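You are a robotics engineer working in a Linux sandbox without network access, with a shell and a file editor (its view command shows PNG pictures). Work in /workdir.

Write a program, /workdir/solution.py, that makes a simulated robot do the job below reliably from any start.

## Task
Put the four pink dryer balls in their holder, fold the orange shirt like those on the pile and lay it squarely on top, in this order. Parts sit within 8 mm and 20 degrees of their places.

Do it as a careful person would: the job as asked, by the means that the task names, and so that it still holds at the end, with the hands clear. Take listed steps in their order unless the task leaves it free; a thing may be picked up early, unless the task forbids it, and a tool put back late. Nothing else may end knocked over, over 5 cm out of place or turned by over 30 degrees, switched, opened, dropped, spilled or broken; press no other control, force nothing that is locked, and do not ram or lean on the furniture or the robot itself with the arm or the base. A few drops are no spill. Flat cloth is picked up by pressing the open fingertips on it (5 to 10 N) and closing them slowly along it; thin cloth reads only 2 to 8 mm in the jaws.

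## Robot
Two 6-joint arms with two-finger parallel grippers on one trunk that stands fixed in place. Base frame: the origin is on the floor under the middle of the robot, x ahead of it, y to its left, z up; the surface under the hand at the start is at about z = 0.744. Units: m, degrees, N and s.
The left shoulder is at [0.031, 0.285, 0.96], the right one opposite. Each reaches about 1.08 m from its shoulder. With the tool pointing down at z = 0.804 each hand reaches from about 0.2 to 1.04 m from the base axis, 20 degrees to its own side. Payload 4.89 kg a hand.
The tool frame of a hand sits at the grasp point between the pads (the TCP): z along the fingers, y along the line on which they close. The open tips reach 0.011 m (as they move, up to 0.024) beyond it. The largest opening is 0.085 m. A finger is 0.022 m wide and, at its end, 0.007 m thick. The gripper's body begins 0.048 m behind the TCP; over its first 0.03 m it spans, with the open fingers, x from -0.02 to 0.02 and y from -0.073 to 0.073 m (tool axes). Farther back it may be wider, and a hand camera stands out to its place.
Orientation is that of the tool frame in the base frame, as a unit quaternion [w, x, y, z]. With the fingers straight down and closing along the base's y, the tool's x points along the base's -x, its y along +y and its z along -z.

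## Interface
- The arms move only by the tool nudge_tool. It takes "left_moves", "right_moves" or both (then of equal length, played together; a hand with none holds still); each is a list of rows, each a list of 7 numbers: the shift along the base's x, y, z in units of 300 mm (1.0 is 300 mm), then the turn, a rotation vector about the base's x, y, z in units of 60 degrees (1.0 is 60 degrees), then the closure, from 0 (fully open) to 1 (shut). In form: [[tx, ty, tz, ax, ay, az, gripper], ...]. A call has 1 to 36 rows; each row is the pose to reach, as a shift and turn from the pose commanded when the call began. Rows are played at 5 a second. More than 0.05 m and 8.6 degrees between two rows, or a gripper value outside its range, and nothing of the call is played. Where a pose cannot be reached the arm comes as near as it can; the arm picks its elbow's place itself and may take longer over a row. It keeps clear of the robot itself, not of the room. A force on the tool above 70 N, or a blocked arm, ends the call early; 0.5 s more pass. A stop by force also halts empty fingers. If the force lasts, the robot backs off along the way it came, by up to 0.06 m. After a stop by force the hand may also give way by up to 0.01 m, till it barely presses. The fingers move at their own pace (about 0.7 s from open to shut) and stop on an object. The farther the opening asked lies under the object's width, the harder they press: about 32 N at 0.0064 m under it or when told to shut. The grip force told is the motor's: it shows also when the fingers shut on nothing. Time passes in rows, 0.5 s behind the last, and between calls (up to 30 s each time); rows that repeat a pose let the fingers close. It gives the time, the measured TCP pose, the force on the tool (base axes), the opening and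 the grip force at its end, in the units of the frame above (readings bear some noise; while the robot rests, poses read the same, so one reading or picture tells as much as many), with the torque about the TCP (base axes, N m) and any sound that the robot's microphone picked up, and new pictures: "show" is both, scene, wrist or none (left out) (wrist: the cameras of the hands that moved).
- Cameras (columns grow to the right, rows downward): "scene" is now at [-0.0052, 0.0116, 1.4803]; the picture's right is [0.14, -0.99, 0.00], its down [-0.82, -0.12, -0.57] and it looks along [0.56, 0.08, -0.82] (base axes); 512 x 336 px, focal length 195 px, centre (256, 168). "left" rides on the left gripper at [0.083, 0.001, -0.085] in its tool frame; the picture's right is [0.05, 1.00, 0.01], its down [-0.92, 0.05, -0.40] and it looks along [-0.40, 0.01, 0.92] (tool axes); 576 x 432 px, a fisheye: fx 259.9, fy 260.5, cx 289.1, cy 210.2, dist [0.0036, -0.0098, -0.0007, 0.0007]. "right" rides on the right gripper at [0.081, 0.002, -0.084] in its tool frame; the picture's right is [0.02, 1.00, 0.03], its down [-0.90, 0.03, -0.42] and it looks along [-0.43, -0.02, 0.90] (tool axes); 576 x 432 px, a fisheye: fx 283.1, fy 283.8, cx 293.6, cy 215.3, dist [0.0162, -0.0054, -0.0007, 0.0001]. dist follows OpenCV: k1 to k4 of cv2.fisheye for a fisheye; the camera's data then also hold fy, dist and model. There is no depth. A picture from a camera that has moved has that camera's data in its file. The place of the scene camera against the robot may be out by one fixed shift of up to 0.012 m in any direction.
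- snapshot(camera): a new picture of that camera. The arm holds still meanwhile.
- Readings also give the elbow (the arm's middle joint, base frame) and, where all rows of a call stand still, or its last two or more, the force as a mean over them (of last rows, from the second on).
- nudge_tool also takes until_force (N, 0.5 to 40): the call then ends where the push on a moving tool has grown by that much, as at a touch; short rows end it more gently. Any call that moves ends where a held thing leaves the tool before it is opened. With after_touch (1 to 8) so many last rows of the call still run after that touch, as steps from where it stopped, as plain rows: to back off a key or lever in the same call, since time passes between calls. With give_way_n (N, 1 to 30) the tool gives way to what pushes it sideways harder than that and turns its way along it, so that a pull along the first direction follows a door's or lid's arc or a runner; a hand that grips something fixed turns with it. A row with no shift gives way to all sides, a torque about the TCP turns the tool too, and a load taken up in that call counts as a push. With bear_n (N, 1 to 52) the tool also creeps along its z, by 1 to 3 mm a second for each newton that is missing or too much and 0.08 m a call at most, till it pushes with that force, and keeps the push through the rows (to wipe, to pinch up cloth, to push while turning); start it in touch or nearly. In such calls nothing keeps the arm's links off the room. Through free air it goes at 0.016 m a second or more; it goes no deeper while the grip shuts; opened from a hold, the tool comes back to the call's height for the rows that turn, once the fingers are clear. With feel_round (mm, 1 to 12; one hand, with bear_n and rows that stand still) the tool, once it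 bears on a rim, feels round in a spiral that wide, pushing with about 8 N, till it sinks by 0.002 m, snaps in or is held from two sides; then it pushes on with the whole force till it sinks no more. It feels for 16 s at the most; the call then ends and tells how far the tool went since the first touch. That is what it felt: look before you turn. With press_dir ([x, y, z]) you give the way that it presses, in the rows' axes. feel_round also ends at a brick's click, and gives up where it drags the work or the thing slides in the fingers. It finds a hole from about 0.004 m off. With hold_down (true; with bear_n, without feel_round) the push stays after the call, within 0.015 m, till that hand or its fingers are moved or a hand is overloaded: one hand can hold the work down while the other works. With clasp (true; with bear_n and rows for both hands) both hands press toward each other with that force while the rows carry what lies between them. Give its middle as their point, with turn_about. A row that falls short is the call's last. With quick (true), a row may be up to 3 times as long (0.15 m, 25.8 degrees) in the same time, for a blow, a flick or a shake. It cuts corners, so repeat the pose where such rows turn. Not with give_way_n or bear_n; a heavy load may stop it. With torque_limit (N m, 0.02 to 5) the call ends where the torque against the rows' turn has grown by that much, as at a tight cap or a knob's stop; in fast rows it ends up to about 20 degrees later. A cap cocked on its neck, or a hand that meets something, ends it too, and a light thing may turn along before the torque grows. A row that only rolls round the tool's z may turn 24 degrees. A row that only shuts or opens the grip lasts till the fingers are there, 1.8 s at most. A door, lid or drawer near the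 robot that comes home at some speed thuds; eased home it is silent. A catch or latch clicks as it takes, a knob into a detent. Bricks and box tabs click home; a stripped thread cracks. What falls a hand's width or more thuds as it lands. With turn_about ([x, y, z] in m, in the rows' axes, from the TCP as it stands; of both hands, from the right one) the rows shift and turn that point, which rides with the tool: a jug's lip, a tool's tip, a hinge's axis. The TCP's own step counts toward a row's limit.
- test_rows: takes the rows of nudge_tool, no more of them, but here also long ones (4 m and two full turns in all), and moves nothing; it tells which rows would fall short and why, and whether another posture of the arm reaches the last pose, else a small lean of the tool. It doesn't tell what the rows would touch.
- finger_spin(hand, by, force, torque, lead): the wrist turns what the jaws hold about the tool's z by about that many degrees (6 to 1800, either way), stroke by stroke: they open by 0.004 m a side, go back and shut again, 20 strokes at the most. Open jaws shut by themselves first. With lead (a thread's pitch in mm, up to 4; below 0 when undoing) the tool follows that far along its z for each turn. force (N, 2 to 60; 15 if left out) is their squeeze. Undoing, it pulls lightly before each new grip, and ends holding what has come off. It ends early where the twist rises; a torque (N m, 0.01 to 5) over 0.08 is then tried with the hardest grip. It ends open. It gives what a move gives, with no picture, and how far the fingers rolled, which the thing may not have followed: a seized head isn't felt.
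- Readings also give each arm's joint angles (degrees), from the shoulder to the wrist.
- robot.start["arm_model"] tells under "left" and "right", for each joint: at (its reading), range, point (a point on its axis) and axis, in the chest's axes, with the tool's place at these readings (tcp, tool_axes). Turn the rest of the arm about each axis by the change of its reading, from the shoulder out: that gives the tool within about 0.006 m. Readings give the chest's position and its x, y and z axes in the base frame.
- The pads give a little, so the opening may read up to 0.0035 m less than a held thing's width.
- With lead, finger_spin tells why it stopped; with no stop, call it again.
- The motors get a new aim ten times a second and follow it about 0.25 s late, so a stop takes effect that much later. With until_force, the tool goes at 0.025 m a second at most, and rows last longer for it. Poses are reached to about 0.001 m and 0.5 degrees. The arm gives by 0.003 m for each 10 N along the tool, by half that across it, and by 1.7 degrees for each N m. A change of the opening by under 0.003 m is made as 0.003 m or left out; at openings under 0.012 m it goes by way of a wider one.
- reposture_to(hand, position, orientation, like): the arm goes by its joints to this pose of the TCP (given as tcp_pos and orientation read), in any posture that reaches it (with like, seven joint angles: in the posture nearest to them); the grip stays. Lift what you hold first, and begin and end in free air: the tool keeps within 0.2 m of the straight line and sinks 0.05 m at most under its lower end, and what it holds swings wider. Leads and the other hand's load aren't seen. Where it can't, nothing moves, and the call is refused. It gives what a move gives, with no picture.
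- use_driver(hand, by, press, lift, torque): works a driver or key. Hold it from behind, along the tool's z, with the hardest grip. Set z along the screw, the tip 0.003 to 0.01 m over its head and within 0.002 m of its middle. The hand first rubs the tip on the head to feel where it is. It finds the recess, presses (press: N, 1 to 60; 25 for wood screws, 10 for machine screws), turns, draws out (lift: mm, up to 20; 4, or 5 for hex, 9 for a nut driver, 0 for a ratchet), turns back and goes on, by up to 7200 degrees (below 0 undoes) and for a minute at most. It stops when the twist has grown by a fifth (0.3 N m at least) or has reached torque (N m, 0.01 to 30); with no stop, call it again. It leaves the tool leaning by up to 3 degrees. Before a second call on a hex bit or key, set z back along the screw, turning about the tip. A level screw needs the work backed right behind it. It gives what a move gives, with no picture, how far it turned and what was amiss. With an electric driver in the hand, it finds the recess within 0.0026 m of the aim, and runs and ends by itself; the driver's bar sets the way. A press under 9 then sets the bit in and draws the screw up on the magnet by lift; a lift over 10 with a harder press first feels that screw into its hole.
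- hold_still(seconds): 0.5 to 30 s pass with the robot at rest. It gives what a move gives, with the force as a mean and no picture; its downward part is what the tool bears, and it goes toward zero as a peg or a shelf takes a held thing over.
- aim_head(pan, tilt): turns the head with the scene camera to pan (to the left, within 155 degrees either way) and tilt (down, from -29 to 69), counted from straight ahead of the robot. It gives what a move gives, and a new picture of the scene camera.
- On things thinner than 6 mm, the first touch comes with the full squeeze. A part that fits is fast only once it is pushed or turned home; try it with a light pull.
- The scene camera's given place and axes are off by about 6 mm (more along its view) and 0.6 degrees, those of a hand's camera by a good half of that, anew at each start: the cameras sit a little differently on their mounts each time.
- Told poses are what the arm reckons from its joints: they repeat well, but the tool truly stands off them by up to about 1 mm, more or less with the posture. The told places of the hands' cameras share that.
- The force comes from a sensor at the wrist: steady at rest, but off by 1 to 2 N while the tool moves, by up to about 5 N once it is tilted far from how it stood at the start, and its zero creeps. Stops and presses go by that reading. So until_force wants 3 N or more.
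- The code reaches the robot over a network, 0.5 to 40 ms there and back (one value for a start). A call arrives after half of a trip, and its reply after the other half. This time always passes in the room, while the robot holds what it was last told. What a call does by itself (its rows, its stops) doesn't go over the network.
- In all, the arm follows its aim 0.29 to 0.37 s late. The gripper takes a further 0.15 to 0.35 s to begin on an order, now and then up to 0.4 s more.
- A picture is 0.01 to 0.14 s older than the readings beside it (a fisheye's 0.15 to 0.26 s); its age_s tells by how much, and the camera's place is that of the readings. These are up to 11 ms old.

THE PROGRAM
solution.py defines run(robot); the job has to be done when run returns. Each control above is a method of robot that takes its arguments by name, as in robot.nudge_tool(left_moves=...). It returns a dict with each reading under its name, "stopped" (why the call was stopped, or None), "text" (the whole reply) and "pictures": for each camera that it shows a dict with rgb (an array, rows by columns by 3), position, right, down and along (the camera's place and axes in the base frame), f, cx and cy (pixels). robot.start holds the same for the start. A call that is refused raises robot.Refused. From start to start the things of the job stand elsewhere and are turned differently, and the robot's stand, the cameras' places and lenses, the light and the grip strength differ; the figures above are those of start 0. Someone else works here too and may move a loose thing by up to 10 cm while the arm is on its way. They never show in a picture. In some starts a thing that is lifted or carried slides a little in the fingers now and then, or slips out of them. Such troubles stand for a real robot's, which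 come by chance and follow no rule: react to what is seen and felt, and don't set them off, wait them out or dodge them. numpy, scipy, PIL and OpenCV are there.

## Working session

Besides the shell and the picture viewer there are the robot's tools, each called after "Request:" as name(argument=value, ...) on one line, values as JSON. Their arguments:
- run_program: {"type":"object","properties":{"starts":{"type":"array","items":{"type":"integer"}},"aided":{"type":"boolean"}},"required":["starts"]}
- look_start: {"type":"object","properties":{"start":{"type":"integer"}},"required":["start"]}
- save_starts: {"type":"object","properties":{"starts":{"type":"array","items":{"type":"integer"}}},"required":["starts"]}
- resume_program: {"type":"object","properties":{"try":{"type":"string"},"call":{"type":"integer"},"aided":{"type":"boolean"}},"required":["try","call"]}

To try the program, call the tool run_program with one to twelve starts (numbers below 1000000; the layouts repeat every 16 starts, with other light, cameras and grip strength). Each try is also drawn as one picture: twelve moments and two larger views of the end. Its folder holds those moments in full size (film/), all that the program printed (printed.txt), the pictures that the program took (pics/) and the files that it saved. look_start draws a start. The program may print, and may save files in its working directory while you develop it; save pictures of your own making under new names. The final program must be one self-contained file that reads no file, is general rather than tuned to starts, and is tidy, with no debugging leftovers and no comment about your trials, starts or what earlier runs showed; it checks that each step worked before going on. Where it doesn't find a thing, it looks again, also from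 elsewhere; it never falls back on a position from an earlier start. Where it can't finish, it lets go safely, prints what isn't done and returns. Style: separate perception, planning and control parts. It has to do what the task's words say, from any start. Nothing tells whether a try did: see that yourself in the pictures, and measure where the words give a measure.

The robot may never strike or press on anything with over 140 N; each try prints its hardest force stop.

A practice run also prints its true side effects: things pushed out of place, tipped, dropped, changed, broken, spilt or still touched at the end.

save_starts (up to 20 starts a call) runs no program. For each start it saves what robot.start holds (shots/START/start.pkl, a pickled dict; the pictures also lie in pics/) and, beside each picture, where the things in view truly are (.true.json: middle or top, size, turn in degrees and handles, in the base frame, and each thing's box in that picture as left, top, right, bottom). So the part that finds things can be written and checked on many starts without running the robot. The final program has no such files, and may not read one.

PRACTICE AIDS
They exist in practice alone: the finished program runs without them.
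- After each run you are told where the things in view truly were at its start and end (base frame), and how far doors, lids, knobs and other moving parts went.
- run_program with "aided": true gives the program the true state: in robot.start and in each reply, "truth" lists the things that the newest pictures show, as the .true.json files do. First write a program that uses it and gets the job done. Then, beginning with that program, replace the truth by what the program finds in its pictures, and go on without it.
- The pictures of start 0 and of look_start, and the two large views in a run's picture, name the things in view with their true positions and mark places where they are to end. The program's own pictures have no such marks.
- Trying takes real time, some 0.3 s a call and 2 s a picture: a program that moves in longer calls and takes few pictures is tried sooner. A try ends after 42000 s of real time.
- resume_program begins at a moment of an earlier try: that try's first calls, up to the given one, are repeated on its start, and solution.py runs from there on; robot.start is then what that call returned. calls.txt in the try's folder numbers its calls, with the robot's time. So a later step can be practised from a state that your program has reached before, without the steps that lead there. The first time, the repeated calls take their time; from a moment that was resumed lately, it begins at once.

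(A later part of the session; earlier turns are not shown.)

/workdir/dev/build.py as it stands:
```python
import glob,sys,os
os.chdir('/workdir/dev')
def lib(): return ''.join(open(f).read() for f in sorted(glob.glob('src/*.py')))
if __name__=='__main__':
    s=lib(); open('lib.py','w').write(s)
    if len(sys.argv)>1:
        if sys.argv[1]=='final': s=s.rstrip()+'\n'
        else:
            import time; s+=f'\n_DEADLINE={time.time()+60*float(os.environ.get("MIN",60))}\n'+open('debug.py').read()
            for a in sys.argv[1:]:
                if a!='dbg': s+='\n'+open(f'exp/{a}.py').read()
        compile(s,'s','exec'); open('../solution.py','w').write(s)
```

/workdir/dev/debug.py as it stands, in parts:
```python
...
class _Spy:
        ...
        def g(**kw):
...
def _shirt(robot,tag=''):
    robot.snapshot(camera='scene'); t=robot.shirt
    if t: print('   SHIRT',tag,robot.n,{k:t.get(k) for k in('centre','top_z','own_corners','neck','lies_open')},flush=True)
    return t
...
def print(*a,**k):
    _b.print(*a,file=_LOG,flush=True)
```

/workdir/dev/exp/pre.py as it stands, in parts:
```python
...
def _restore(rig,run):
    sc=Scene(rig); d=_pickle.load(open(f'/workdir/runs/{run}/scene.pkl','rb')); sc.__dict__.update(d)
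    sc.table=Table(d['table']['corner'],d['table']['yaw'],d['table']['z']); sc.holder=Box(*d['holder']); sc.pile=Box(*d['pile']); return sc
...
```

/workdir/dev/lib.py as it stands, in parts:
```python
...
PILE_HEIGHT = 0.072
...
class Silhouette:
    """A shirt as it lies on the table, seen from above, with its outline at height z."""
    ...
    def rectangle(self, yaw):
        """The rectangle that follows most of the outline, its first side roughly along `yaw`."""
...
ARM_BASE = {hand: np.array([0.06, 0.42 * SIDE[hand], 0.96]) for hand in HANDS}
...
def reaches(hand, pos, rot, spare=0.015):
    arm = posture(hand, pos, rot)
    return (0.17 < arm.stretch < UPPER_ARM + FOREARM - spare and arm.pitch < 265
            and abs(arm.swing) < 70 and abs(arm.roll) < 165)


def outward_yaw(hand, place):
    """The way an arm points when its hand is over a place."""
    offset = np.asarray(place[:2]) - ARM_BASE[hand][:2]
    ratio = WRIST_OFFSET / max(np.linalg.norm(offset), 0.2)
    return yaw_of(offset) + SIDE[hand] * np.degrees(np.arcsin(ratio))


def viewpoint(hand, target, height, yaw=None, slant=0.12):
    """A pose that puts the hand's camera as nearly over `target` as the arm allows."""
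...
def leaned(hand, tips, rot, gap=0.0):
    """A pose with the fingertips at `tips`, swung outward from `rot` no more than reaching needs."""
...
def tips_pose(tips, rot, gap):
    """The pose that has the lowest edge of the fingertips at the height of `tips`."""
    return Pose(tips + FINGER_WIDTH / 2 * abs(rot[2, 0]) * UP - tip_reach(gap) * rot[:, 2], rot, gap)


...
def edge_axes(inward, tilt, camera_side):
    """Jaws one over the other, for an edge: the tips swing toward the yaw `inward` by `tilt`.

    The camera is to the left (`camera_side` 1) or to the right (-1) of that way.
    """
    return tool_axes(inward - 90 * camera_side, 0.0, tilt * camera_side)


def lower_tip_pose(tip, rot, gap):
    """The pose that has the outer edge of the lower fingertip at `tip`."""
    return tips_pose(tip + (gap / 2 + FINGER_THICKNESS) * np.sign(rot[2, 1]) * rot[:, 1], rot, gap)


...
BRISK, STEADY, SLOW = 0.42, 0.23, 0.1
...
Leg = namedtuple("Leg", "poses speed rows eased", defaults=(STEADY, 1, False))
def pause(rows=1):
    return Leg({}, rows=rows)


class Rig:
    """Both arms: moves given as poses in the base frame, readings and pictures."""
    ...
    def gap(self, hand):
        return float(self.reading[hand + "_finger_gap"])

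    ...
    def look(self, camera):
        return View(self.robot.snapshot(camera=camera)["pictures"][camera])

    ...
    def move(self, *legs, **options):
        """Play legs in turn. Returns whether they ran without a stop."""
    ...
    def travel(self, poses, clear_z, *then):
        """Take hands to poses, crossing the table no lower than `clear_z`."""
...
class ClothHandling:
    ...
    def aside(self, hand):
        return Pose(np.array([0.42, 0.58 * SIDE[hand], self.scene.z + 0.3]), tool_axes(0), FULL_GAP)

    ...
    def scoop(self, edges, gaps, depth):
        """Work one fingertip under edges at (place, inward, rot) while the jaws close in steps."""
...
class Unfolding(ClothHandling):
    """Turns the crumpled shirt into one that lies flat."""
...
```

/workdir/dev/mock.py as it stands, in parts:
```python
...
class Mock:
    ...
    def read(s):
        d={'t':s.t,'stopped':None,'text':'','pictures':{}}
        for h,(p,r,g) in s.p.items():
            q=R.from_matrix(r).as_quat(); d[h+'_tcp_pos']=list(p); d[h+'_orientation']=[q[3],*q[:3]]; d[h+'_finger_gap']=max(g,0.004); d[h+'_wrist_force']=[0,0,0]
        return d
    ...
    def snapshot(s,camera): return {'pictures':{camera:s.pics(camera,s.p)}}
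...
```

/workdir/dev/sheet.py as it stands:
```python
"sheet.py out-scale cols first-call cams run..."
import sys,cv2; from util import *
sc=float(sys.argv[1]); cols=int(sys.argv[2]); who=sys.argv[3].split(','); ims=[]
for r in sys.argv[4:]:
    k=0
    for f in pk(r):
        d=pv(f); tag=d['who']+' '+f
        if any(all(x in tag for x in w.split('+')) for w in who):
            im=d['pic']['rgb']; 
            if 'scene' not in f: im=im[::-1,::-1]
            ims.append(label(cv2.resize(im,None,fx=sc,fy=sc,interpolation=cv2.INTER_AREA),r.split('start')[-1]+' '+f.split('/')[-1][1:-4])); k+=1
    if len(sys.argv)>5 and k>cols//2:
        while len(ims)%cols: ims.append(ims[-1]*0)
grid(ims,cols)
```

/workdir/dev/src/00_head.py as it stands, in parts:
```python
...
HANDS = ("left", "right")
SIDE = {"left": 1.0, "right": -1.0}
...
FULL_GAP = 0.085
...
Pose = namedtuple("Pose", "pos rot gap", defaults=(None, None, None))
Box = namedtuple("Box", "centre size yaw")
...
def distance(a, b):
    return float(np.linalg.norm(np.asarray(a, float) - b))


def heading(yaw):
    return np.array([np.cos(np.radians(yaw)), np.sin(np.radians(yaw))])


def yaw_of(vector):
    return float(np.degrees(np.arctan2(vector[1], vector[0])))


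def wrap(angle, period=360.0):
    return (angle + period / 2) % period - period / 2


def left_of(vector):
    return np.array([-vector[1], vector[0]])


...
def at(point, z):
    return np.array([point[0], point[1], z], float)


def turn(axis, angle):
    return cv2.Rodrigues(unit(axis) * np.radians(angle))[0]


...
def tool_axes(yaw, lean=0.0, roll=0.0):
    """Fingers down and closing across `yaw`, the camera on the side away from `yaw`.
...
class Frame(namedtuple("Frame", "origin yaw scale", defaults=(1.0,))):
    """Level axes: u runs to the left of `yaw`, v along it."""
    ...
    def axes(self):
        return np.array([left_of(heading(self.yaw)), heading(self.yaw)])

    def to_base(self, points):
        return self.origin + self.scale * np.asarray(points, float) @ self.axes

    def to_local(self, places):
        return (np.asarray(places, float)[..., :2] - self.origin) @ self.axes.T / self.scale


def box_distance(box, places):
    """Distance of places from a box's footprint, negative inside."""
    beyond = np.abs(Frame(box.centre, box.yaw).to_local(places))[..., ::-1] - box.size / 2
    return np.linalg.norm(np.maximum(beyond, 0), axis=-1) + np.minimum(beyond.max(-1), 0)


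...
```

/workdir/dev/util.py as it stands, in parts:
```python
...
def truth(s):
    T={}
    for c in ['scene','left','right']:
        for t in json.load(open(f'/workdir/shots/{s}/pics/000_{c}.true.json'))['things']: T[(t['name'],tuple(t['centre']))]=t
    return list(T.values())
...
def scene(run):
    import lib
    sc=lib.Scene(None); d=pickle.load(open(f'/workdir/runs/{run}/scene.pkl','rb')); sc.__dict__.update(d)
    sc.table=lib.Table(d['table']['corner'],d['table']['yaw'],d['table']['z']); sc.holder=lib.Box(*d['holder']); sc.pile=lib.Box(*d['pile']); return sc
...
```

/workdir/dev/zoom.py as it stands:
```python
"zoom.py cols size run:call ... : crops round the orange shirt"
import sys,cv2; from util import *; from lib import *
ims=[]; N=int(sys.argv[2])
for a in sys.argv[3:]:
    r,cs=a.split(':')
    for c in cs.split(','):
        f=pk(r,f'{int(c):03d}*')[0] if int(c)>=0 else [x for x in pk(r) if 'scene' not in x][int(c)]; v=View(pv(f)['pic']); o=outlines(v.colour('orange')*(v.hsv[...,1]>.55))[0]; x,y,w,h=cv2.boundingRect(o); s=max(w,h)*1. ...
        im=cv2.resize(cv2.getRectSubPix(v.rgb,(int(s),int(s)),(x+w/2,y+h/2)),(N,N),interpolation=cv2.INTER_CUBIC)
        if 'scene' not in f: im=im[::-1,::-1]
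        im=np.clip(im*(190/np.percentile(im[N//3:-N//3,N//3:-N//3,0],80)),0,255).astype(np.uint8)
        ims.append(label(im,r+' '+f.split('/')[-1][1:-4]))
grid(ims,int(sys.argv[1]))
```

View /workdir/pics/m.png

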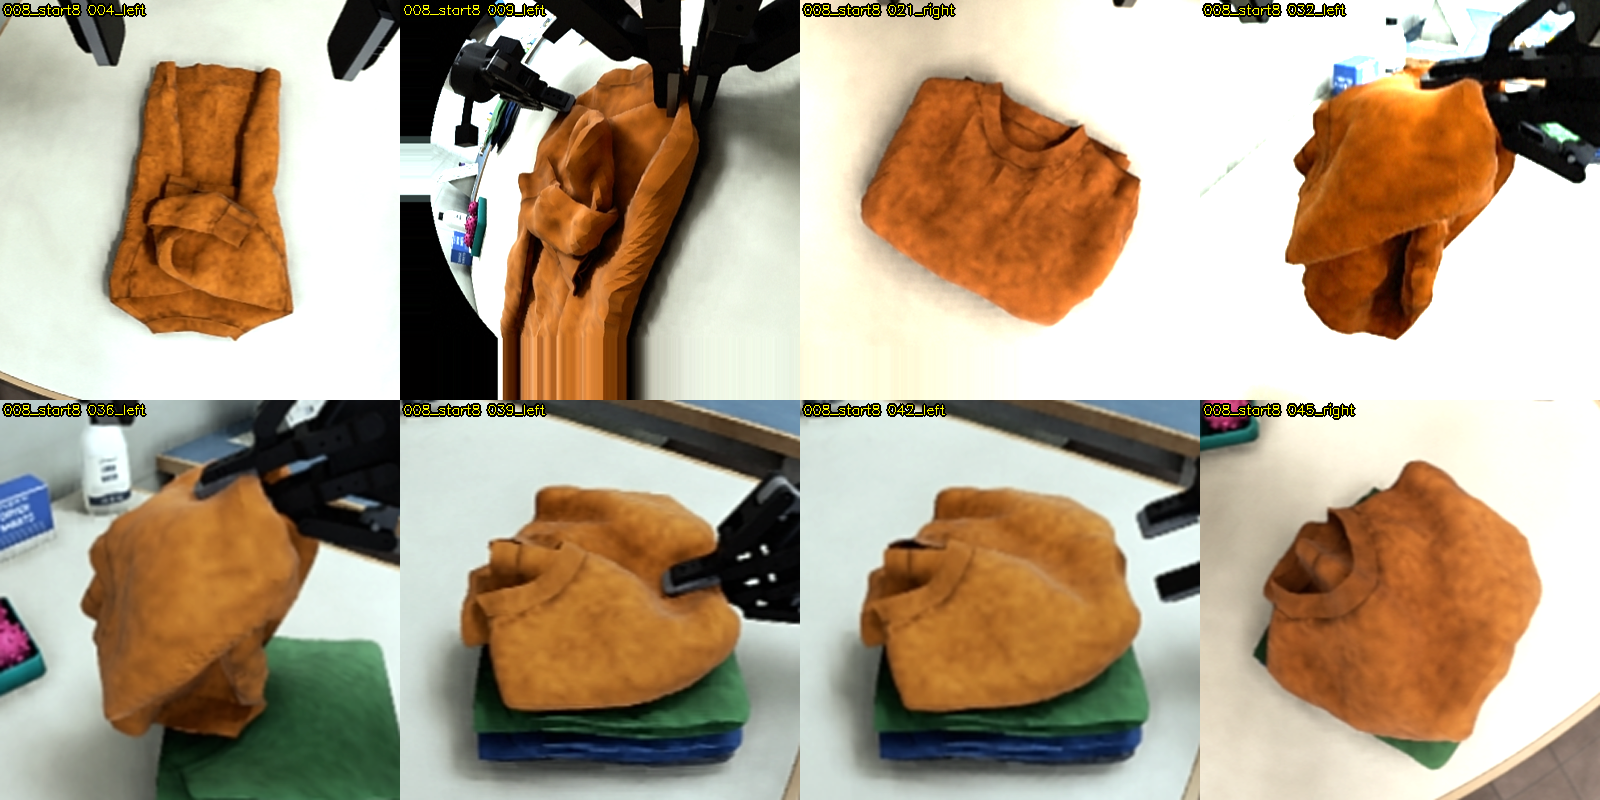

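```bash
cd /workdir/dev; cat > lay.py <<'E'
import glob,os; from util import *; from lib import *
def layouts():
    L={}
    for r in sorted(glob.glob('/workdir/runs/00[567]_*')):
        if os.path.exists(r+'/scene.pkl'): L[int(r.split('start')[1])]=scene(r.split('/')[-1])
    for s,sc in L.items():
        t=max([t for t in truth(s) if 'folded' in t['name']],key=lambda t:t['centre'][2]); c=np.array(t['corners'])[:,:2]
        n=[yaw_of((c[i]+c[(i+1)%4])/2-c.mean(0)) for i in range(4)]
        known={0:-42,1:-62,10:31,15:-41,2:2,3:-60,4:-53,5:-12,7:-53,8:24,11:-5,13:38,14:-42,9:10}.get(s)
        if known is None: known=yaw_of(c.mean(0)-t['centre'][:2])
        sc.pile=Box(c.mean(0),np.array([.172,.172]),min(n,key=lambda a:abs(wrap(a-known))))
    return dict(sorted(L.items()))
if __name__=='__main__':
  for s,sc in layouts().items():
    P=Frame(sc.pile.centre,sc.pile.yaw)
    print(s,sc.pile.centre.round(2),'yaw',round(P.yaw),'tab',round(sc.table.yaw),*[f"{h[0]} out={outward_yaw(h,P.origin):.0f} abc="+str([round(distance(ARM_BASE[h][:2],P.to_base([SIDE[h]*.065,v])),3) for v in(-.06,0,.05)]) for h in HANDS],'holder',P.to_local(sc.holder.centre).round(2))
  for z in(0.075,0.15,0.25):
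    print(z,[(l,max([round(r,3) for r in np.arange(.8,1.2,.005) if reaches('left',*tips_pose(at(ARM_BASE['left'][:2]+r*heading(-60),.74+z),tool_axes(outward_yaw('left',ARM_BASE['left'][:2]+r*heading(-60)),l),0)[:2],0.006)]).item()) for l in(20,30,40,50,60,70)])
E
python3 lay.py
```

```text
0 [ 0.49 -0.46] yaw -46 tab 4 l out=-56 abc=[0.903, 0.961, 1.01] r out=-24 abc=[0.342, 0.391, 0.433] holder [0.26 0.01]
1 [ 0.28 -0.74] yaw -66 tab -37 l out=-73 abc=[1.105, 1.164, 1.213] r out=-76 abc=[0.318, 0.378, 0.428] holder [0.41 0.16]
2 [ 0.63 -0.4 ] yaw -3 tab 8 l out=-47 abc=[0.912, 0.949, 0.982] r out=-12 abc=[0.51, 0.57, 0.62] holder [0.14 0.23]
3 [ 0.56 -0.22] yaw -63 tab 9 l out=-43 abc=[0.774, 0.831, 0.88] r out=7 abc=[0.471, 0.474, 0.482] holder [0.25 0.09]
4 [ 0.67 -0.38] yaw -56 tab 1 l out=-45 abc=[0.951, 1.01, 1.06] r out=-8 abc=[0.528, 0.558, 0.586] holder [0.29 0.11]
5 [ 0.66 -0.36] yaw -15 tab -11 l out=-45 abc=[0.897, 0.946, 0.988] r out=-7 abc=[0.524, 0.582, 0.63] holder [-0.06  0.29]
6 [ 0.39 -0.33] yaw 109 tab -2 l out=-57 abc=[0.878, 0.818, 0.768] r out=-8 abc=[0.413, 0.405, 0.405] holder [-0.36 -0.01]
7 [ 0.52 -0.34] yaw -57 tab 8 l out=-50 abc=[0.828, 0.888, 0.938] r out=-7 abc=[0.385, 0.408, 0.433] holder [0.21 0.05]
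8 [ 0.49 -0.55] yaw 20 tab -7 l out=-59 abc=[0.989, 0.992, 0.997] r out=-34 abc=[0.445, 0.488, 0.526] holder [-0.07  0.34]
9 [ 0.62 -0.42] yaw 6 tab -10 l out=-49 abc=[0.926, 0.953, 0.978] r out=-14 abc=[0.509, 0.567, 0.616] holder [0.04 0.38]
10 [ 0.58 -0.39] yaw 27 tab 2 l out=-49 abc=[0.888, 0.892, 0.899] r out=-11 abc=[0.495, 0.546, 0.59] holder [-0.17  0.34]
11 [ 0.62 -0.42] yaw -10 tab -6 l out=-49 abc=[0.916, 0.958, 0.995] r out=-13 abc=[0.491, 0.551, 0.601] holder [-0.03  0.23]
12 [ 0.8  -0.32] yaw 176 tab 14 l out=-38 abc=[1.133, 1.088, 1.053] r out=-3 abc=[0.82, 0.763, 0.715] holder [-0.17 -0.17]
13 [ 0.51 -0.5 ] yaw 33 tab -12 l out=-56 abc=[0.966, 0.956, 0.95] r out=-27 abc=[0.463, 0.501, 0.536] holder [-0.08  0.41]
14 [ 0.68 -0.33] yaw -44 tab -2 l out=-43 abc=[0.908, 0.968, 1.018] r out=-4 abc=[0.538, 0.575, 0.61] holder [0.24 0.22]
15 [ 0.64 -0.08] yaw -44 tab 0 l out=-31 abc=[0.718, 0.777, 0.826] r out=19 abc=[0.599, 0.614, 0.631] holder [0.24 0.23]
0.075 [(20, 1.0), (30, 1.035), (40, 1.065), (50, 1.085), (60, 1.09), (70, 1.09)]
0.15 [(20, 0.99), (30, 1.03), (40, 1.06), (50, 1.085), (60, 1.095), (70, 1.1)]
0.25 [(20, 0.965), (30, 1.01), (40, 1.045), (50, 1.075), (60, 1.095), (70, 1.1)]
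```

```bash
cd /workdir/dev; python3 tops.py 0.0018 0.3 0.26 3:8 007_start0 007_start2 007_start7 007_start6
```

```text
(no output)
```

View /workdir/pics/m.png

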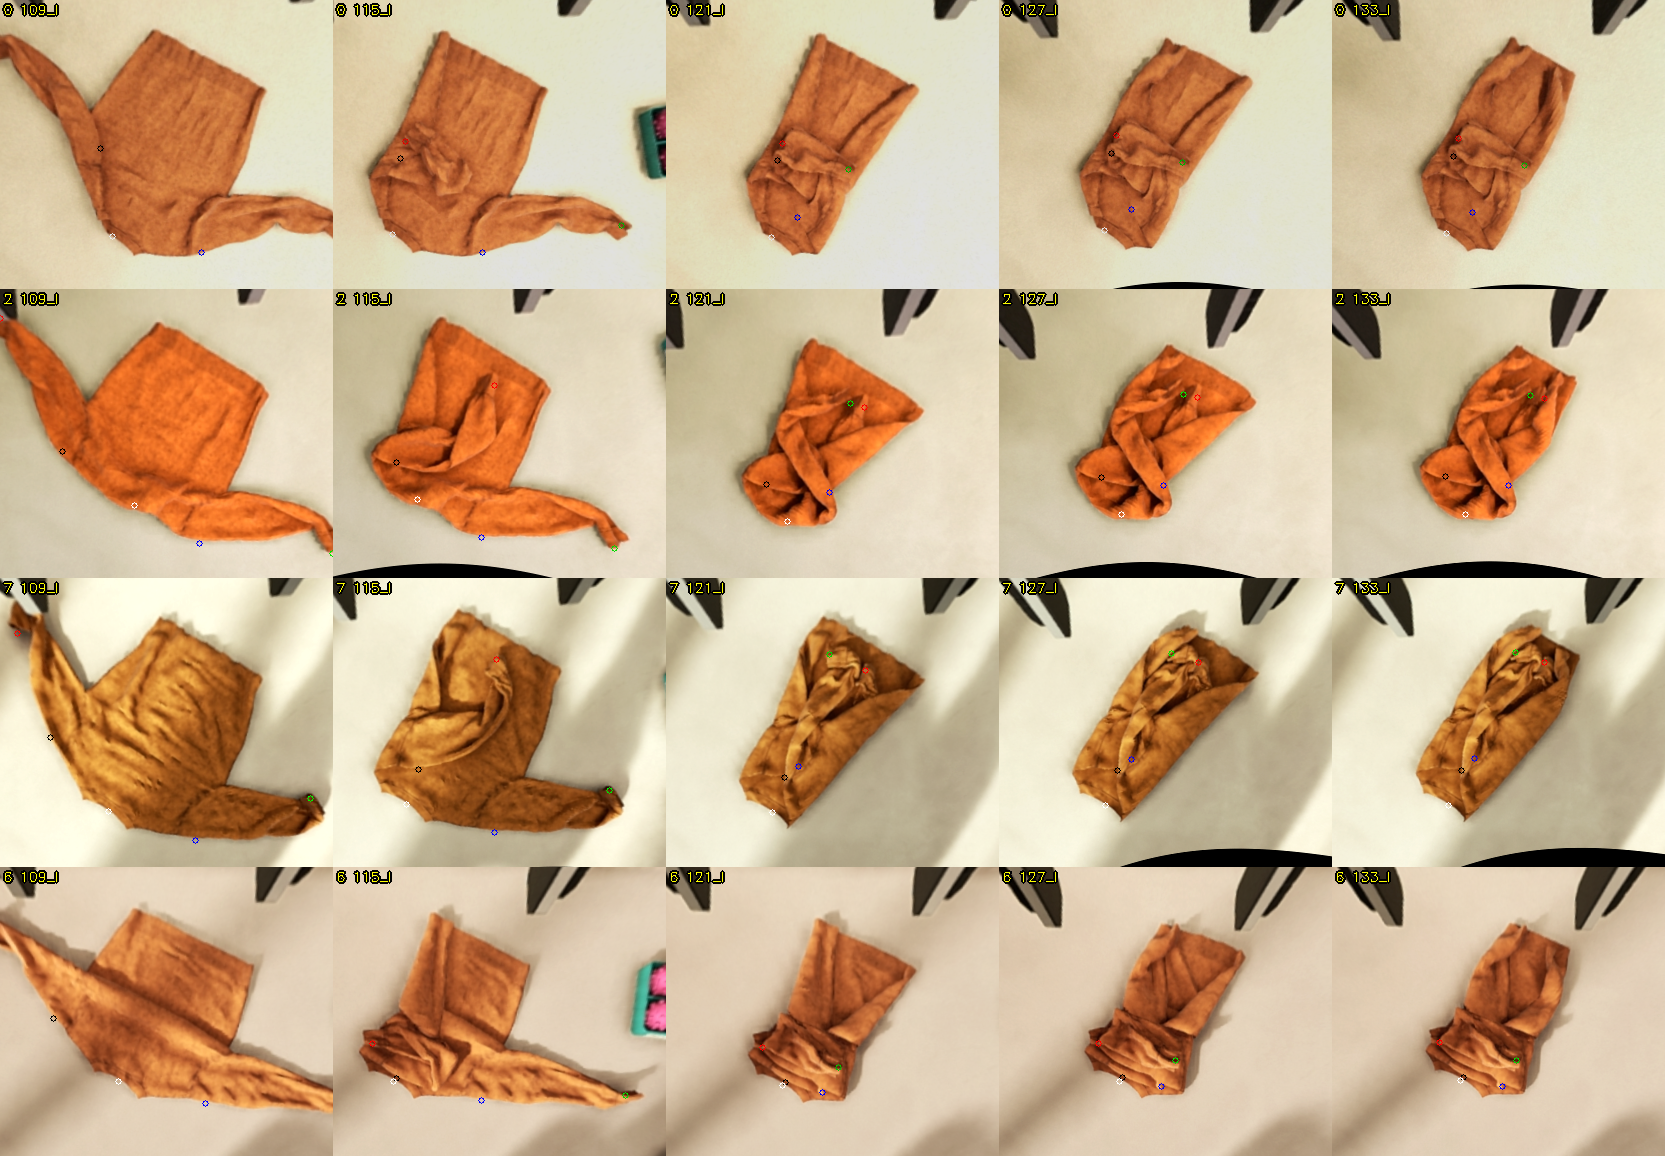

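```bash
cd /workdir/dev; python3 - <<'E'
from util import *; import re
for s in (0,2,3,4,6,7,8,9,10):
    sc=scene(f'007_start{s}'); L=open(f'../runs/007_start{s}/log.txt').read()
    print(s,[round(float(x)-sc.z,3) for x in re.findall(r"'top_z': ([\d.]+)",L)][1:].__repr__().replace('np.float64',''))
E
which gcc g++ cc clang tcc; python3 -c "import numba" ; python3 -c "import mujoco"; pip list 2>/dev/null | head -30
python3 tops.py 0.002 0.3 0.3 1:2 007_start0 007_start2 007_start3 007_start4 007_start5 007_start6 007_start7 007_start9 007_start10 007_start13; cp ../pics/m.png ../pics/a.png;  python3 tops.py 0.0025 0.42 0.28 0:1 007_start0 007_start2 007_start3 007_start4 007_start5 007_start6 007_start7 007_start9 007_start10 007_start13; cp ../pics/m.png ../pics/b.png; python3 tops.py 0.002 0.3 0.3 3:4 007_start5 007_start13; python3 - <<'E'
from PIL import Image
I=[Image.open(f'/workdir/pics/{n}.png') for n in 'bam']; M=Image.new('RGB',(max(i.width for i in I),sum(i.height for i in I))); y=0
for i in I: M.paste(i,(0,y)); y+=i.height
M.save('/workdir/pics/m.png')
E
```

```text
0 [(0.028), (0.025), (0.033), (0.041), (0.041), (0.042), (0.045)]
2 [(0.035), (0.039), (0.038), (0.054), (0.054), (0.054), (0.054)]
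3 [(0.035), (0.041), (0.041), (0.041), (0.043), (0.058)]
4 [(0.036), (0.037), (0.045), (0.045), (0.051), (0.046)]
6 [(0.038), (0.037), (0.035), (0.06), (0.06), (0.06), (0.044)]
7 [(0.036), (0.026), (0.028), (0.034), (0.034), (0.043), (0.047)]
8 [(0.032), (0.03), (0.033), (0.041), (0.042), (0.041), (0.045)]
9 [(0.034), (0.034), (0.037), (0.036), (0.036), (0.06)]
10 [(0.031), (0.052), (0.063), (0.063), (0.062), (0.068)]which: no gcc in (/usr/local/sbin:/usr/local/bin:/usr/sbin:/usr/bin:/sbin:/bin)
which: no g++ in (/usr/local/sbin:/usr/local/bin:/usr/sbin:/usr/bin:/sbin:/bin)
which: no cc in (/usr/local/sbin:/usr/local/bin:/usr/sbin:/usr/bin:/sbin:/bin)
which: no clang in (/usr/local/sbin:/usr/local/bin:/usr/sbin:/usr/bin:/sbin:/bin)
which: no tcc in (/usr/local/sbin:/usr/local/bin:/usr/sbin:/usr/bin:/sbin:/bin)
Traceback (most recent call last):
  File "<string>", line 1, in <module>
    import numba
ModuleNotFoundError: No module named 'numba'
```

View /workdir/pics/m.png

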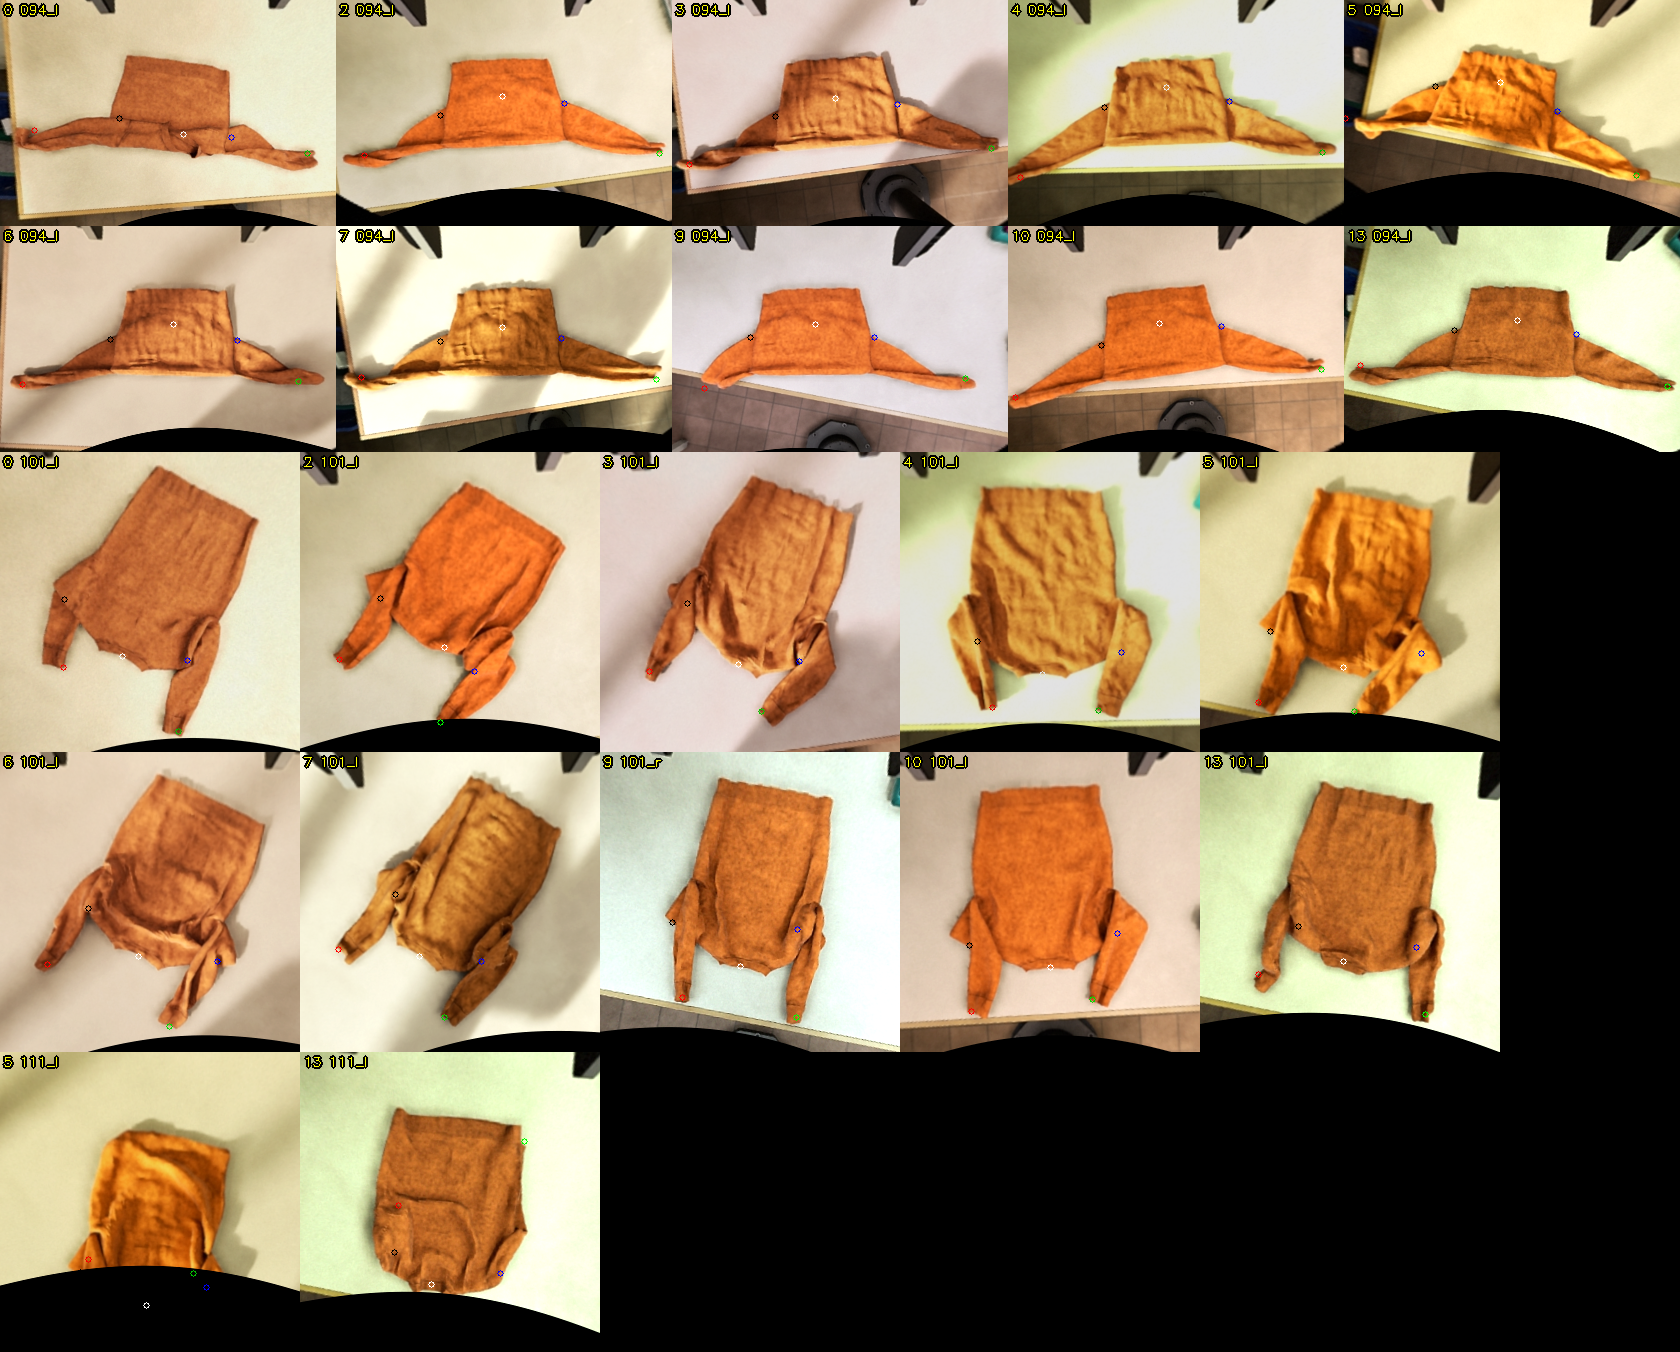

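```bash
cd /workdir/dev; cat > exp/e7.py <<'E'
VG,PHI=0.05,45
def run(robot):
    try: _run(robot)
    except Stuck as e: print('STUCK',e)
def _peek(rig,hand,target,yaw,dist=0.3,lean=45):
    rot=tool_axes(yaw,lean); view=rot@np.array([-.4,0,.92]); view=turn(at(left_of(heading(yaw)),0),12)@view
    return Pose(target-dist*view-rot@[0.082,0,-0.085],rot,FULL_GAP)
def _run(robot):
    robot=_Spy(robot); rig=Rig(robot); sc=_restore(rig,'007_start8'); U=Unfolding(rig,sc)
    h='right'; pile=Box(np.array([0.497,-0.55]),np.array([.17,.165]),22.8)
    def packet(c,z,yaw):
        rig.travel({h:viewpoint(h,at(c,z),0.29,slant=0.05)._replace(gap=FULL_GAP),'left':U.aside('left')},sc.z+.18,pause(2))
        S=Silhouette(rig.look(h),sc.table,c,z+0.014); B=S.rectangle(yaw); print('PACKET',B,box_distance(B,S.outline).max()); _shirt(robot); return S,B
    S,B=packet(np.array([.79,.015]),sc.z,-6); F=Frame(B.centre,B.yaw); loc=F.to_local(S.places)
    band=loc[np.abs(loc[:,1]-VG)<.01,0]; us={'left':band.max(),'right':band.min()}; depth=0.038
    U.scoop({h:(F.to_base([us[h],VG]),F.yaw-90*SIDE[h],edge_axes(F.yaw-90*SIDE[h],48,-SIDE[h])) for h in HANDS},[0.078,0.06,0.042,0.024],depth)
    snap=lambda:[robot.snapshot(camera=c) for c in HANDS]
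    snap(); g={h:rig.gap(h) for h in HANDS}
    def both(F,v,height,tilt,phi,out=0,gap=None):
        P={}
        for h in HANDS:
            rot=turn(at(-F.axes[0],0),phi)@edge_axes(F.yaw-90*SIDE[h],tilt,-SIDE[h]); tip=at(F.to_base([us[h]+SIDE[h]*(out-depth),v]),sc.z+height)
            P[h]=lower_tip_pose(tip,leaned(h,tip,rot).rot,gap or g[h])._replace(gap=gap or 0.0)
        return P
    T=Frame(pile.centre,pile.yaw); mid=lambda s:Frame(F.origin+s*(T.origin-F.origin),F.yaw+s*(T.yaw-F.yaw))
    rig.move(Leg(both(F,VG-0.02,0.07,55,PHI/2),SLOW),Leg(both(F,VG-0.08,0.16,60,PHI),SLOW),Leg(both(F,VG-0.1,0.25,60,PHI),SLOW)); snap()
    rig.move(*[Leg(both(mid(s),VG-0.1-0.04*s,0.25,60,PHI)) for s in (1-np.cos(np.linspace(0,np.pi,26)[1:]))/2],Leg(both(T,VG-0.14,0.215,60,PHI),SLOW)); snap()
    rig.move(Leg(both(T,VG-0.04,0.14,60,PHI/2),0.08),Leg(both(T,VG,0.082,60,0),0.08)); snap()
    rig.move(Leg(both(T,VG,0.082,60,0,0,0.04),0.03),pause(1),Leg(both(T,VG,0.088,60,0,0.055,0.04),0.06)); snap()
    packet(pile.centre,sc.z+PILE_HEIGHT,pile.yaw)
    rig.move(Leg({'left':_peek(rig,'left',at(T.origin,sc.z+.1),outward_yaw('left',T.origin)-10,0.36,35),'right':Pose(rig.aim['right'].pos+[0,-.15,0])},BRISK),pause(2)); robot.snapshot(camera='left')
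E
MIN=80 python3 build.py pre e7; cat > /tmp/mk7.py <<'E'
import sys; sys.path[:0]=['/workdir','/workdir/dev']
from mock import *; from util import *; import solution as S
def pics(c,p): return pv(pk('007_start8','139*')[0])['pic']
S.run(Mock({'left':(np.array([0.797,0.012,.931]),S.tool_axes(0),.085),'right':(np.array([.42,-.58,1.036]),S.tool_axes(0),.085)},pics))
E
cd /tmp/m_start8; python3 /tmp/mk7.py
```

```text
(no output)
```

Request:
resume_program(try="007_start8", call=138, aided=true)

```text
start 8: the program ran to its end; ended at 297 s after 27 calls; force stops 0; side effects: none; picture: runs/009_start8/film.png
truly, at the start (base frame, m): ball holder middle [0.824, -0.499, 0.75], turned -24.0 degrees; dryer ball middle [0.657, -0.349, 0.763], turned 97.0 degrees; dryer ball middle [0.607, -0.296, 0.763], turned -33.0 degrees; dryer ball middle [0.463, -0.311, 0.763], turned -7.0 degrees; dryer ball middle [0.851, -0.298, 0.763], turned -106.0 degrees; orange toddler shirt middle [0.549, 0.108, 0.759], its own corners (two of the hem, then the upper outer ends) [[0.461, 0.115, 0.738], [0.485, 0.185, 0.739], [0.586, 0.187, 0.738], [0.597, 0.061, 0.737]], the middle of its top edge [0.624, 0.155, 0.752], 20% lying open; folded toddler shirt middle [0.495, -0.55, 0.796]; folded toddler shirt middle [0.493, -0.544, 0.771]; folded toddler shirt middle [0.49, -0.552, 0.748]
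truly, at the end (base frame, m): ball holder middle [0.824, -0.499, 0.75], turned -24.0 degrees; dryer ball middle [0.839, -0.536, 0.767], turned 129.0 degrees; dryer ball middle [0.812, -0.459, 0.767], turned -13.0 degrees; dryer ball middle [0.782, -0.518, 0.767], turned 14.0 degrees; dryer ball middle [0.864, -0.485, 0.767], turned -90.0 degrees; orange toddler shirt middle [0.489, -0.559, 0.826], its own corners (two of the hem, then the upper outer ends) [[0.421, -0.53, 0.832], [0.477, -0.611, 0.819], [0.594, -0.595, 0.823], [0.539, -0.485, 0.825]], the middle of its top edge [0.58, -0.516, 0.814], 23% lying open; folded toddler shirt middle [0.495, -0.55, 0.795]; folded toddler shirt middle [0.493, -0.544, 0.771]; folded toddler shirt middle [0.49, -0.552, 0.748]
```

```bash
cd /workdir/dev; cut -c1-210 ../runs/009_start8/log.txt; python3 sheet.py 0.58 5 left,right 009_start8
```

```text
[1] packet<_run<run rows=11q dt=3.0 t=253.6 real=291 l:[0.42,0.58,1.035] F[0.2,-0.2,-0.1] g84.7 r:[0.815,0.025,0.94] F[-0.2,-0.1,-0.4] g85.1 
PACKET Box(centre=array([0.79588467, 0.02173949]), size=array([0.17823967, 0.18964592]), yaw=np.float64(-7.223341328116316)) 0.016421315734003364
   SHIRT  3 {'centre': [0.776, 0.012, 0.753], 'top_z': 0.781, 'own_corners': [[0.729, 0.066, 0.762], [0.733, -0.031, 0.747], [0.858, -0.069, 0.753], [0.865, 0.058, 0.751]], 'neck': [0.885, 0.008, 0.743], 'lies_
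[4] scoop<_run<run rows=13q dt=3.4 t=257.0 real=300 l:[0.857,0.099,0.779] F[3.2,-0.4,0.3] g77.9 r:[0.834,-0.079,0.779] F[-4.0,3.2,1.1] g77.9 
[5] scoop<_run<run rows=2 dt=1.5 t=258.5 real=312 l:[0.856,0.094,0.776] F[2.8,-0.3,0.3] g60.0 r:[0.834,-0.075,0.776] F[-4.3,2.7,0.1] g60.0 
[6] scoop<_run<run rows=2 dt=1.4 t=259.9 real=323 l:[0.856,0.087,0.771] F[2.8,0.2,1.2] g42.2 r:[0.835,-0.068,0.772] F[-4.4,2.5,-0.8] g42.2 
[7] scoop<_run<run rows=2 dt=5.9 t=265.8 real=378 l:[0.854,0.079,0.766] F[2.6,-0.4,0.6] g23.9 r:[0.836,-0.059,0.766] F[-4.2,2.3,1.0] g23.9 
[8] scoop<_run<run rows=1 dt=5.6 t=271.4 real=450 l:[0.853,0.08,0.766] F[2.8,-0.1,0.5] g8.0 r:[0.836,-0.059,0.766] F[-4.4,2.6,-0.5] g8.0 
[11] _run<run<<module> rows=19 dt=4.8 t=276.2 real=516 l:[0.741,0.104,1.008] F[2.3,-1.7,-0.8] g7.6 r:[0.72,-0.055,1.009] F[-5.4,5.5,-2.3] g8.0 
[14] _run<run<<module> rows=27 dt=5.6 t=281.8 real=589 l:[0.411,-0.45,1.008] F[1.3,-2.5,-1.2] g7.2 r:[0.459,-0.61,1.008] F[-5.9,6.3,-1.5] g8.0 
     TEXT left hand out of reach, approached as far as the arm can: row 20 (row 20: the arm would meet the other arm; short by 0.011 m and 0.0 degrees)
[17] _run<run<<module> rows=18 dt=5.3 t=287.1 real=682 l:[0.512,-0.461,0.84] F[2.3,-1.4,-0.1] g7.2 r:[0.577,-0.611,0.84] F[-4.7,3.2,-0.3] g8.0 
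[20] _run<run<<module> rows=9 dt=2.5 t=289.6 real=715 l:[0.495,-0.42,0.859] F[2.5,-1.5,-0.5] g40.3 r:[0.594,-0.653,0.859] F[-4.6,3.4,-0.1] g40.3 
[23] packet<_run<run rows=16q dt=4.0 t=293.6 real=722 l:[0.418,0.58,1.036] F[0.1,-0.2,0.1] g85.1 r:[0.553,-0.588,1.013] F[0.3,0.0,-0.3] g85.1 
PACKET Box(centre=array([ 0.50528435, -0.55087289]), size=array([0.16840481, 0.19201963]), yaw=np.float64(21.29398087019344)) 0.009433434210480846
   SHIRT  25 {'centre': [0.489, -0.559, 0.826], 'top_z': 0.854, 'own_corners': [[0.421, -0.53, 0.832], [0.477, -0.611, 0.819], [0.594, -0.595, 0.823], [0.539, -0.485, 0.825]], 'neck': [0.58, -0.516, 0.814], 'li
[26] _run<run<<module> rows=14q dt=3.7 t=297.3 real=725 l:[0.442,-0.414,1.062] F[1.7,-1.1,0.0] g85.1 r:[0.553,-0.738,1.013] F[0.2,0.2,0.0] g85.1 
```

View /workdir/pics/m.png

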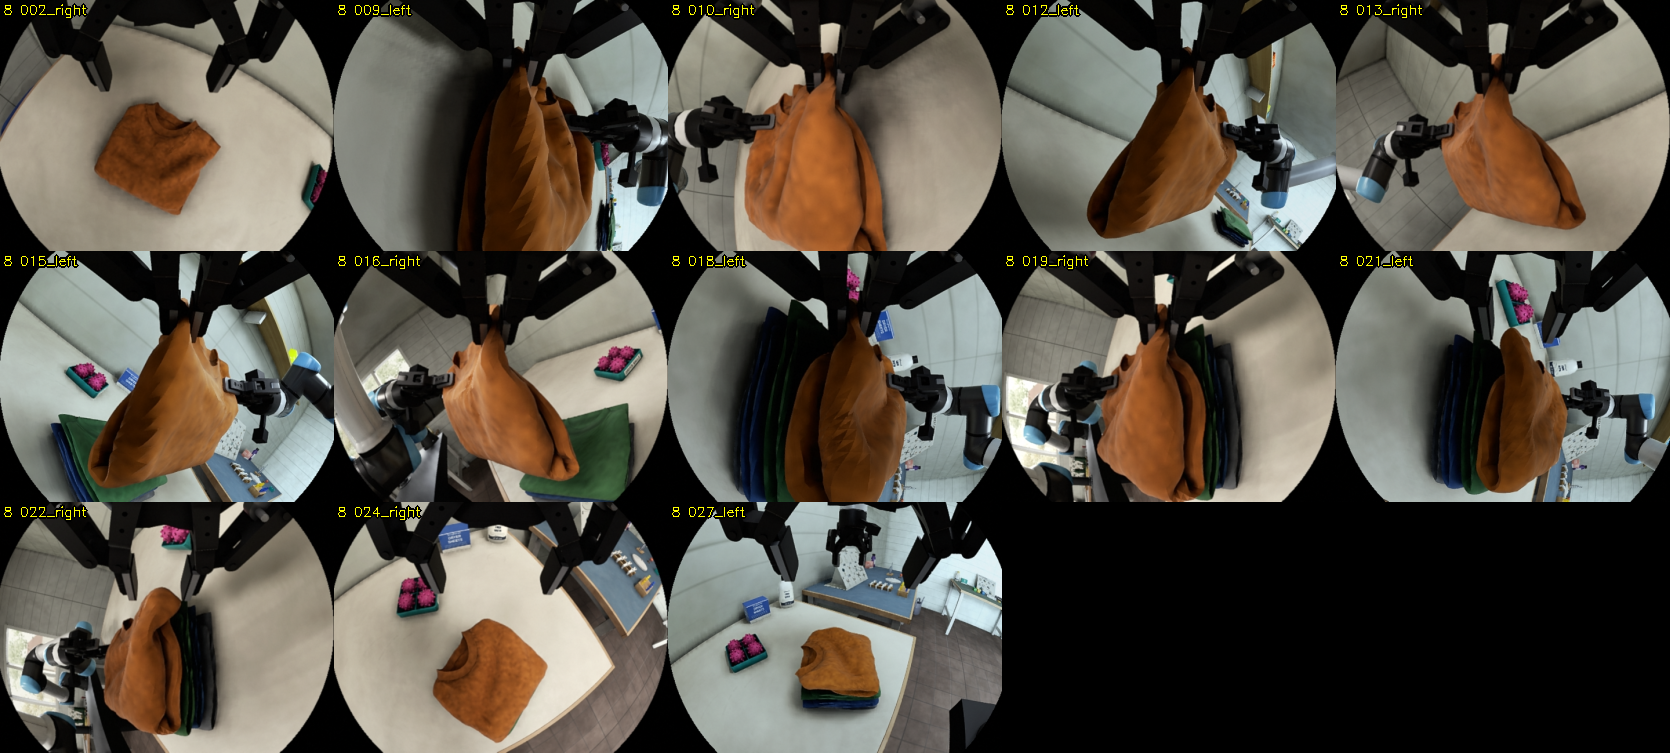

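```bash
cd /workdir/dev; python3 zoom.py 3 420 009_start8:2,24,27; ls ../runs/009_start8/film; python3 - <<'E'
from PIL import Image
a=Image.open('/workdir/pics/m.png'); b=Image.open('/workdir/runs/009_start8/film.png').crop((0,200,1280,600))
M=Image.new('RGB',(1280,820)); M.paste(a,(0,0)); M.paste(b,(0,420)); M.save('/workdir/pics/m.png')
E
```

```text
00_203s.png
01_215s.png
02_215s.png
03_228s.png
04_243s.png
05_254s.png
06_254s.png
07_271s.png
08_287s.png
09_294s.png
10_294s.png
11_297s.png
```

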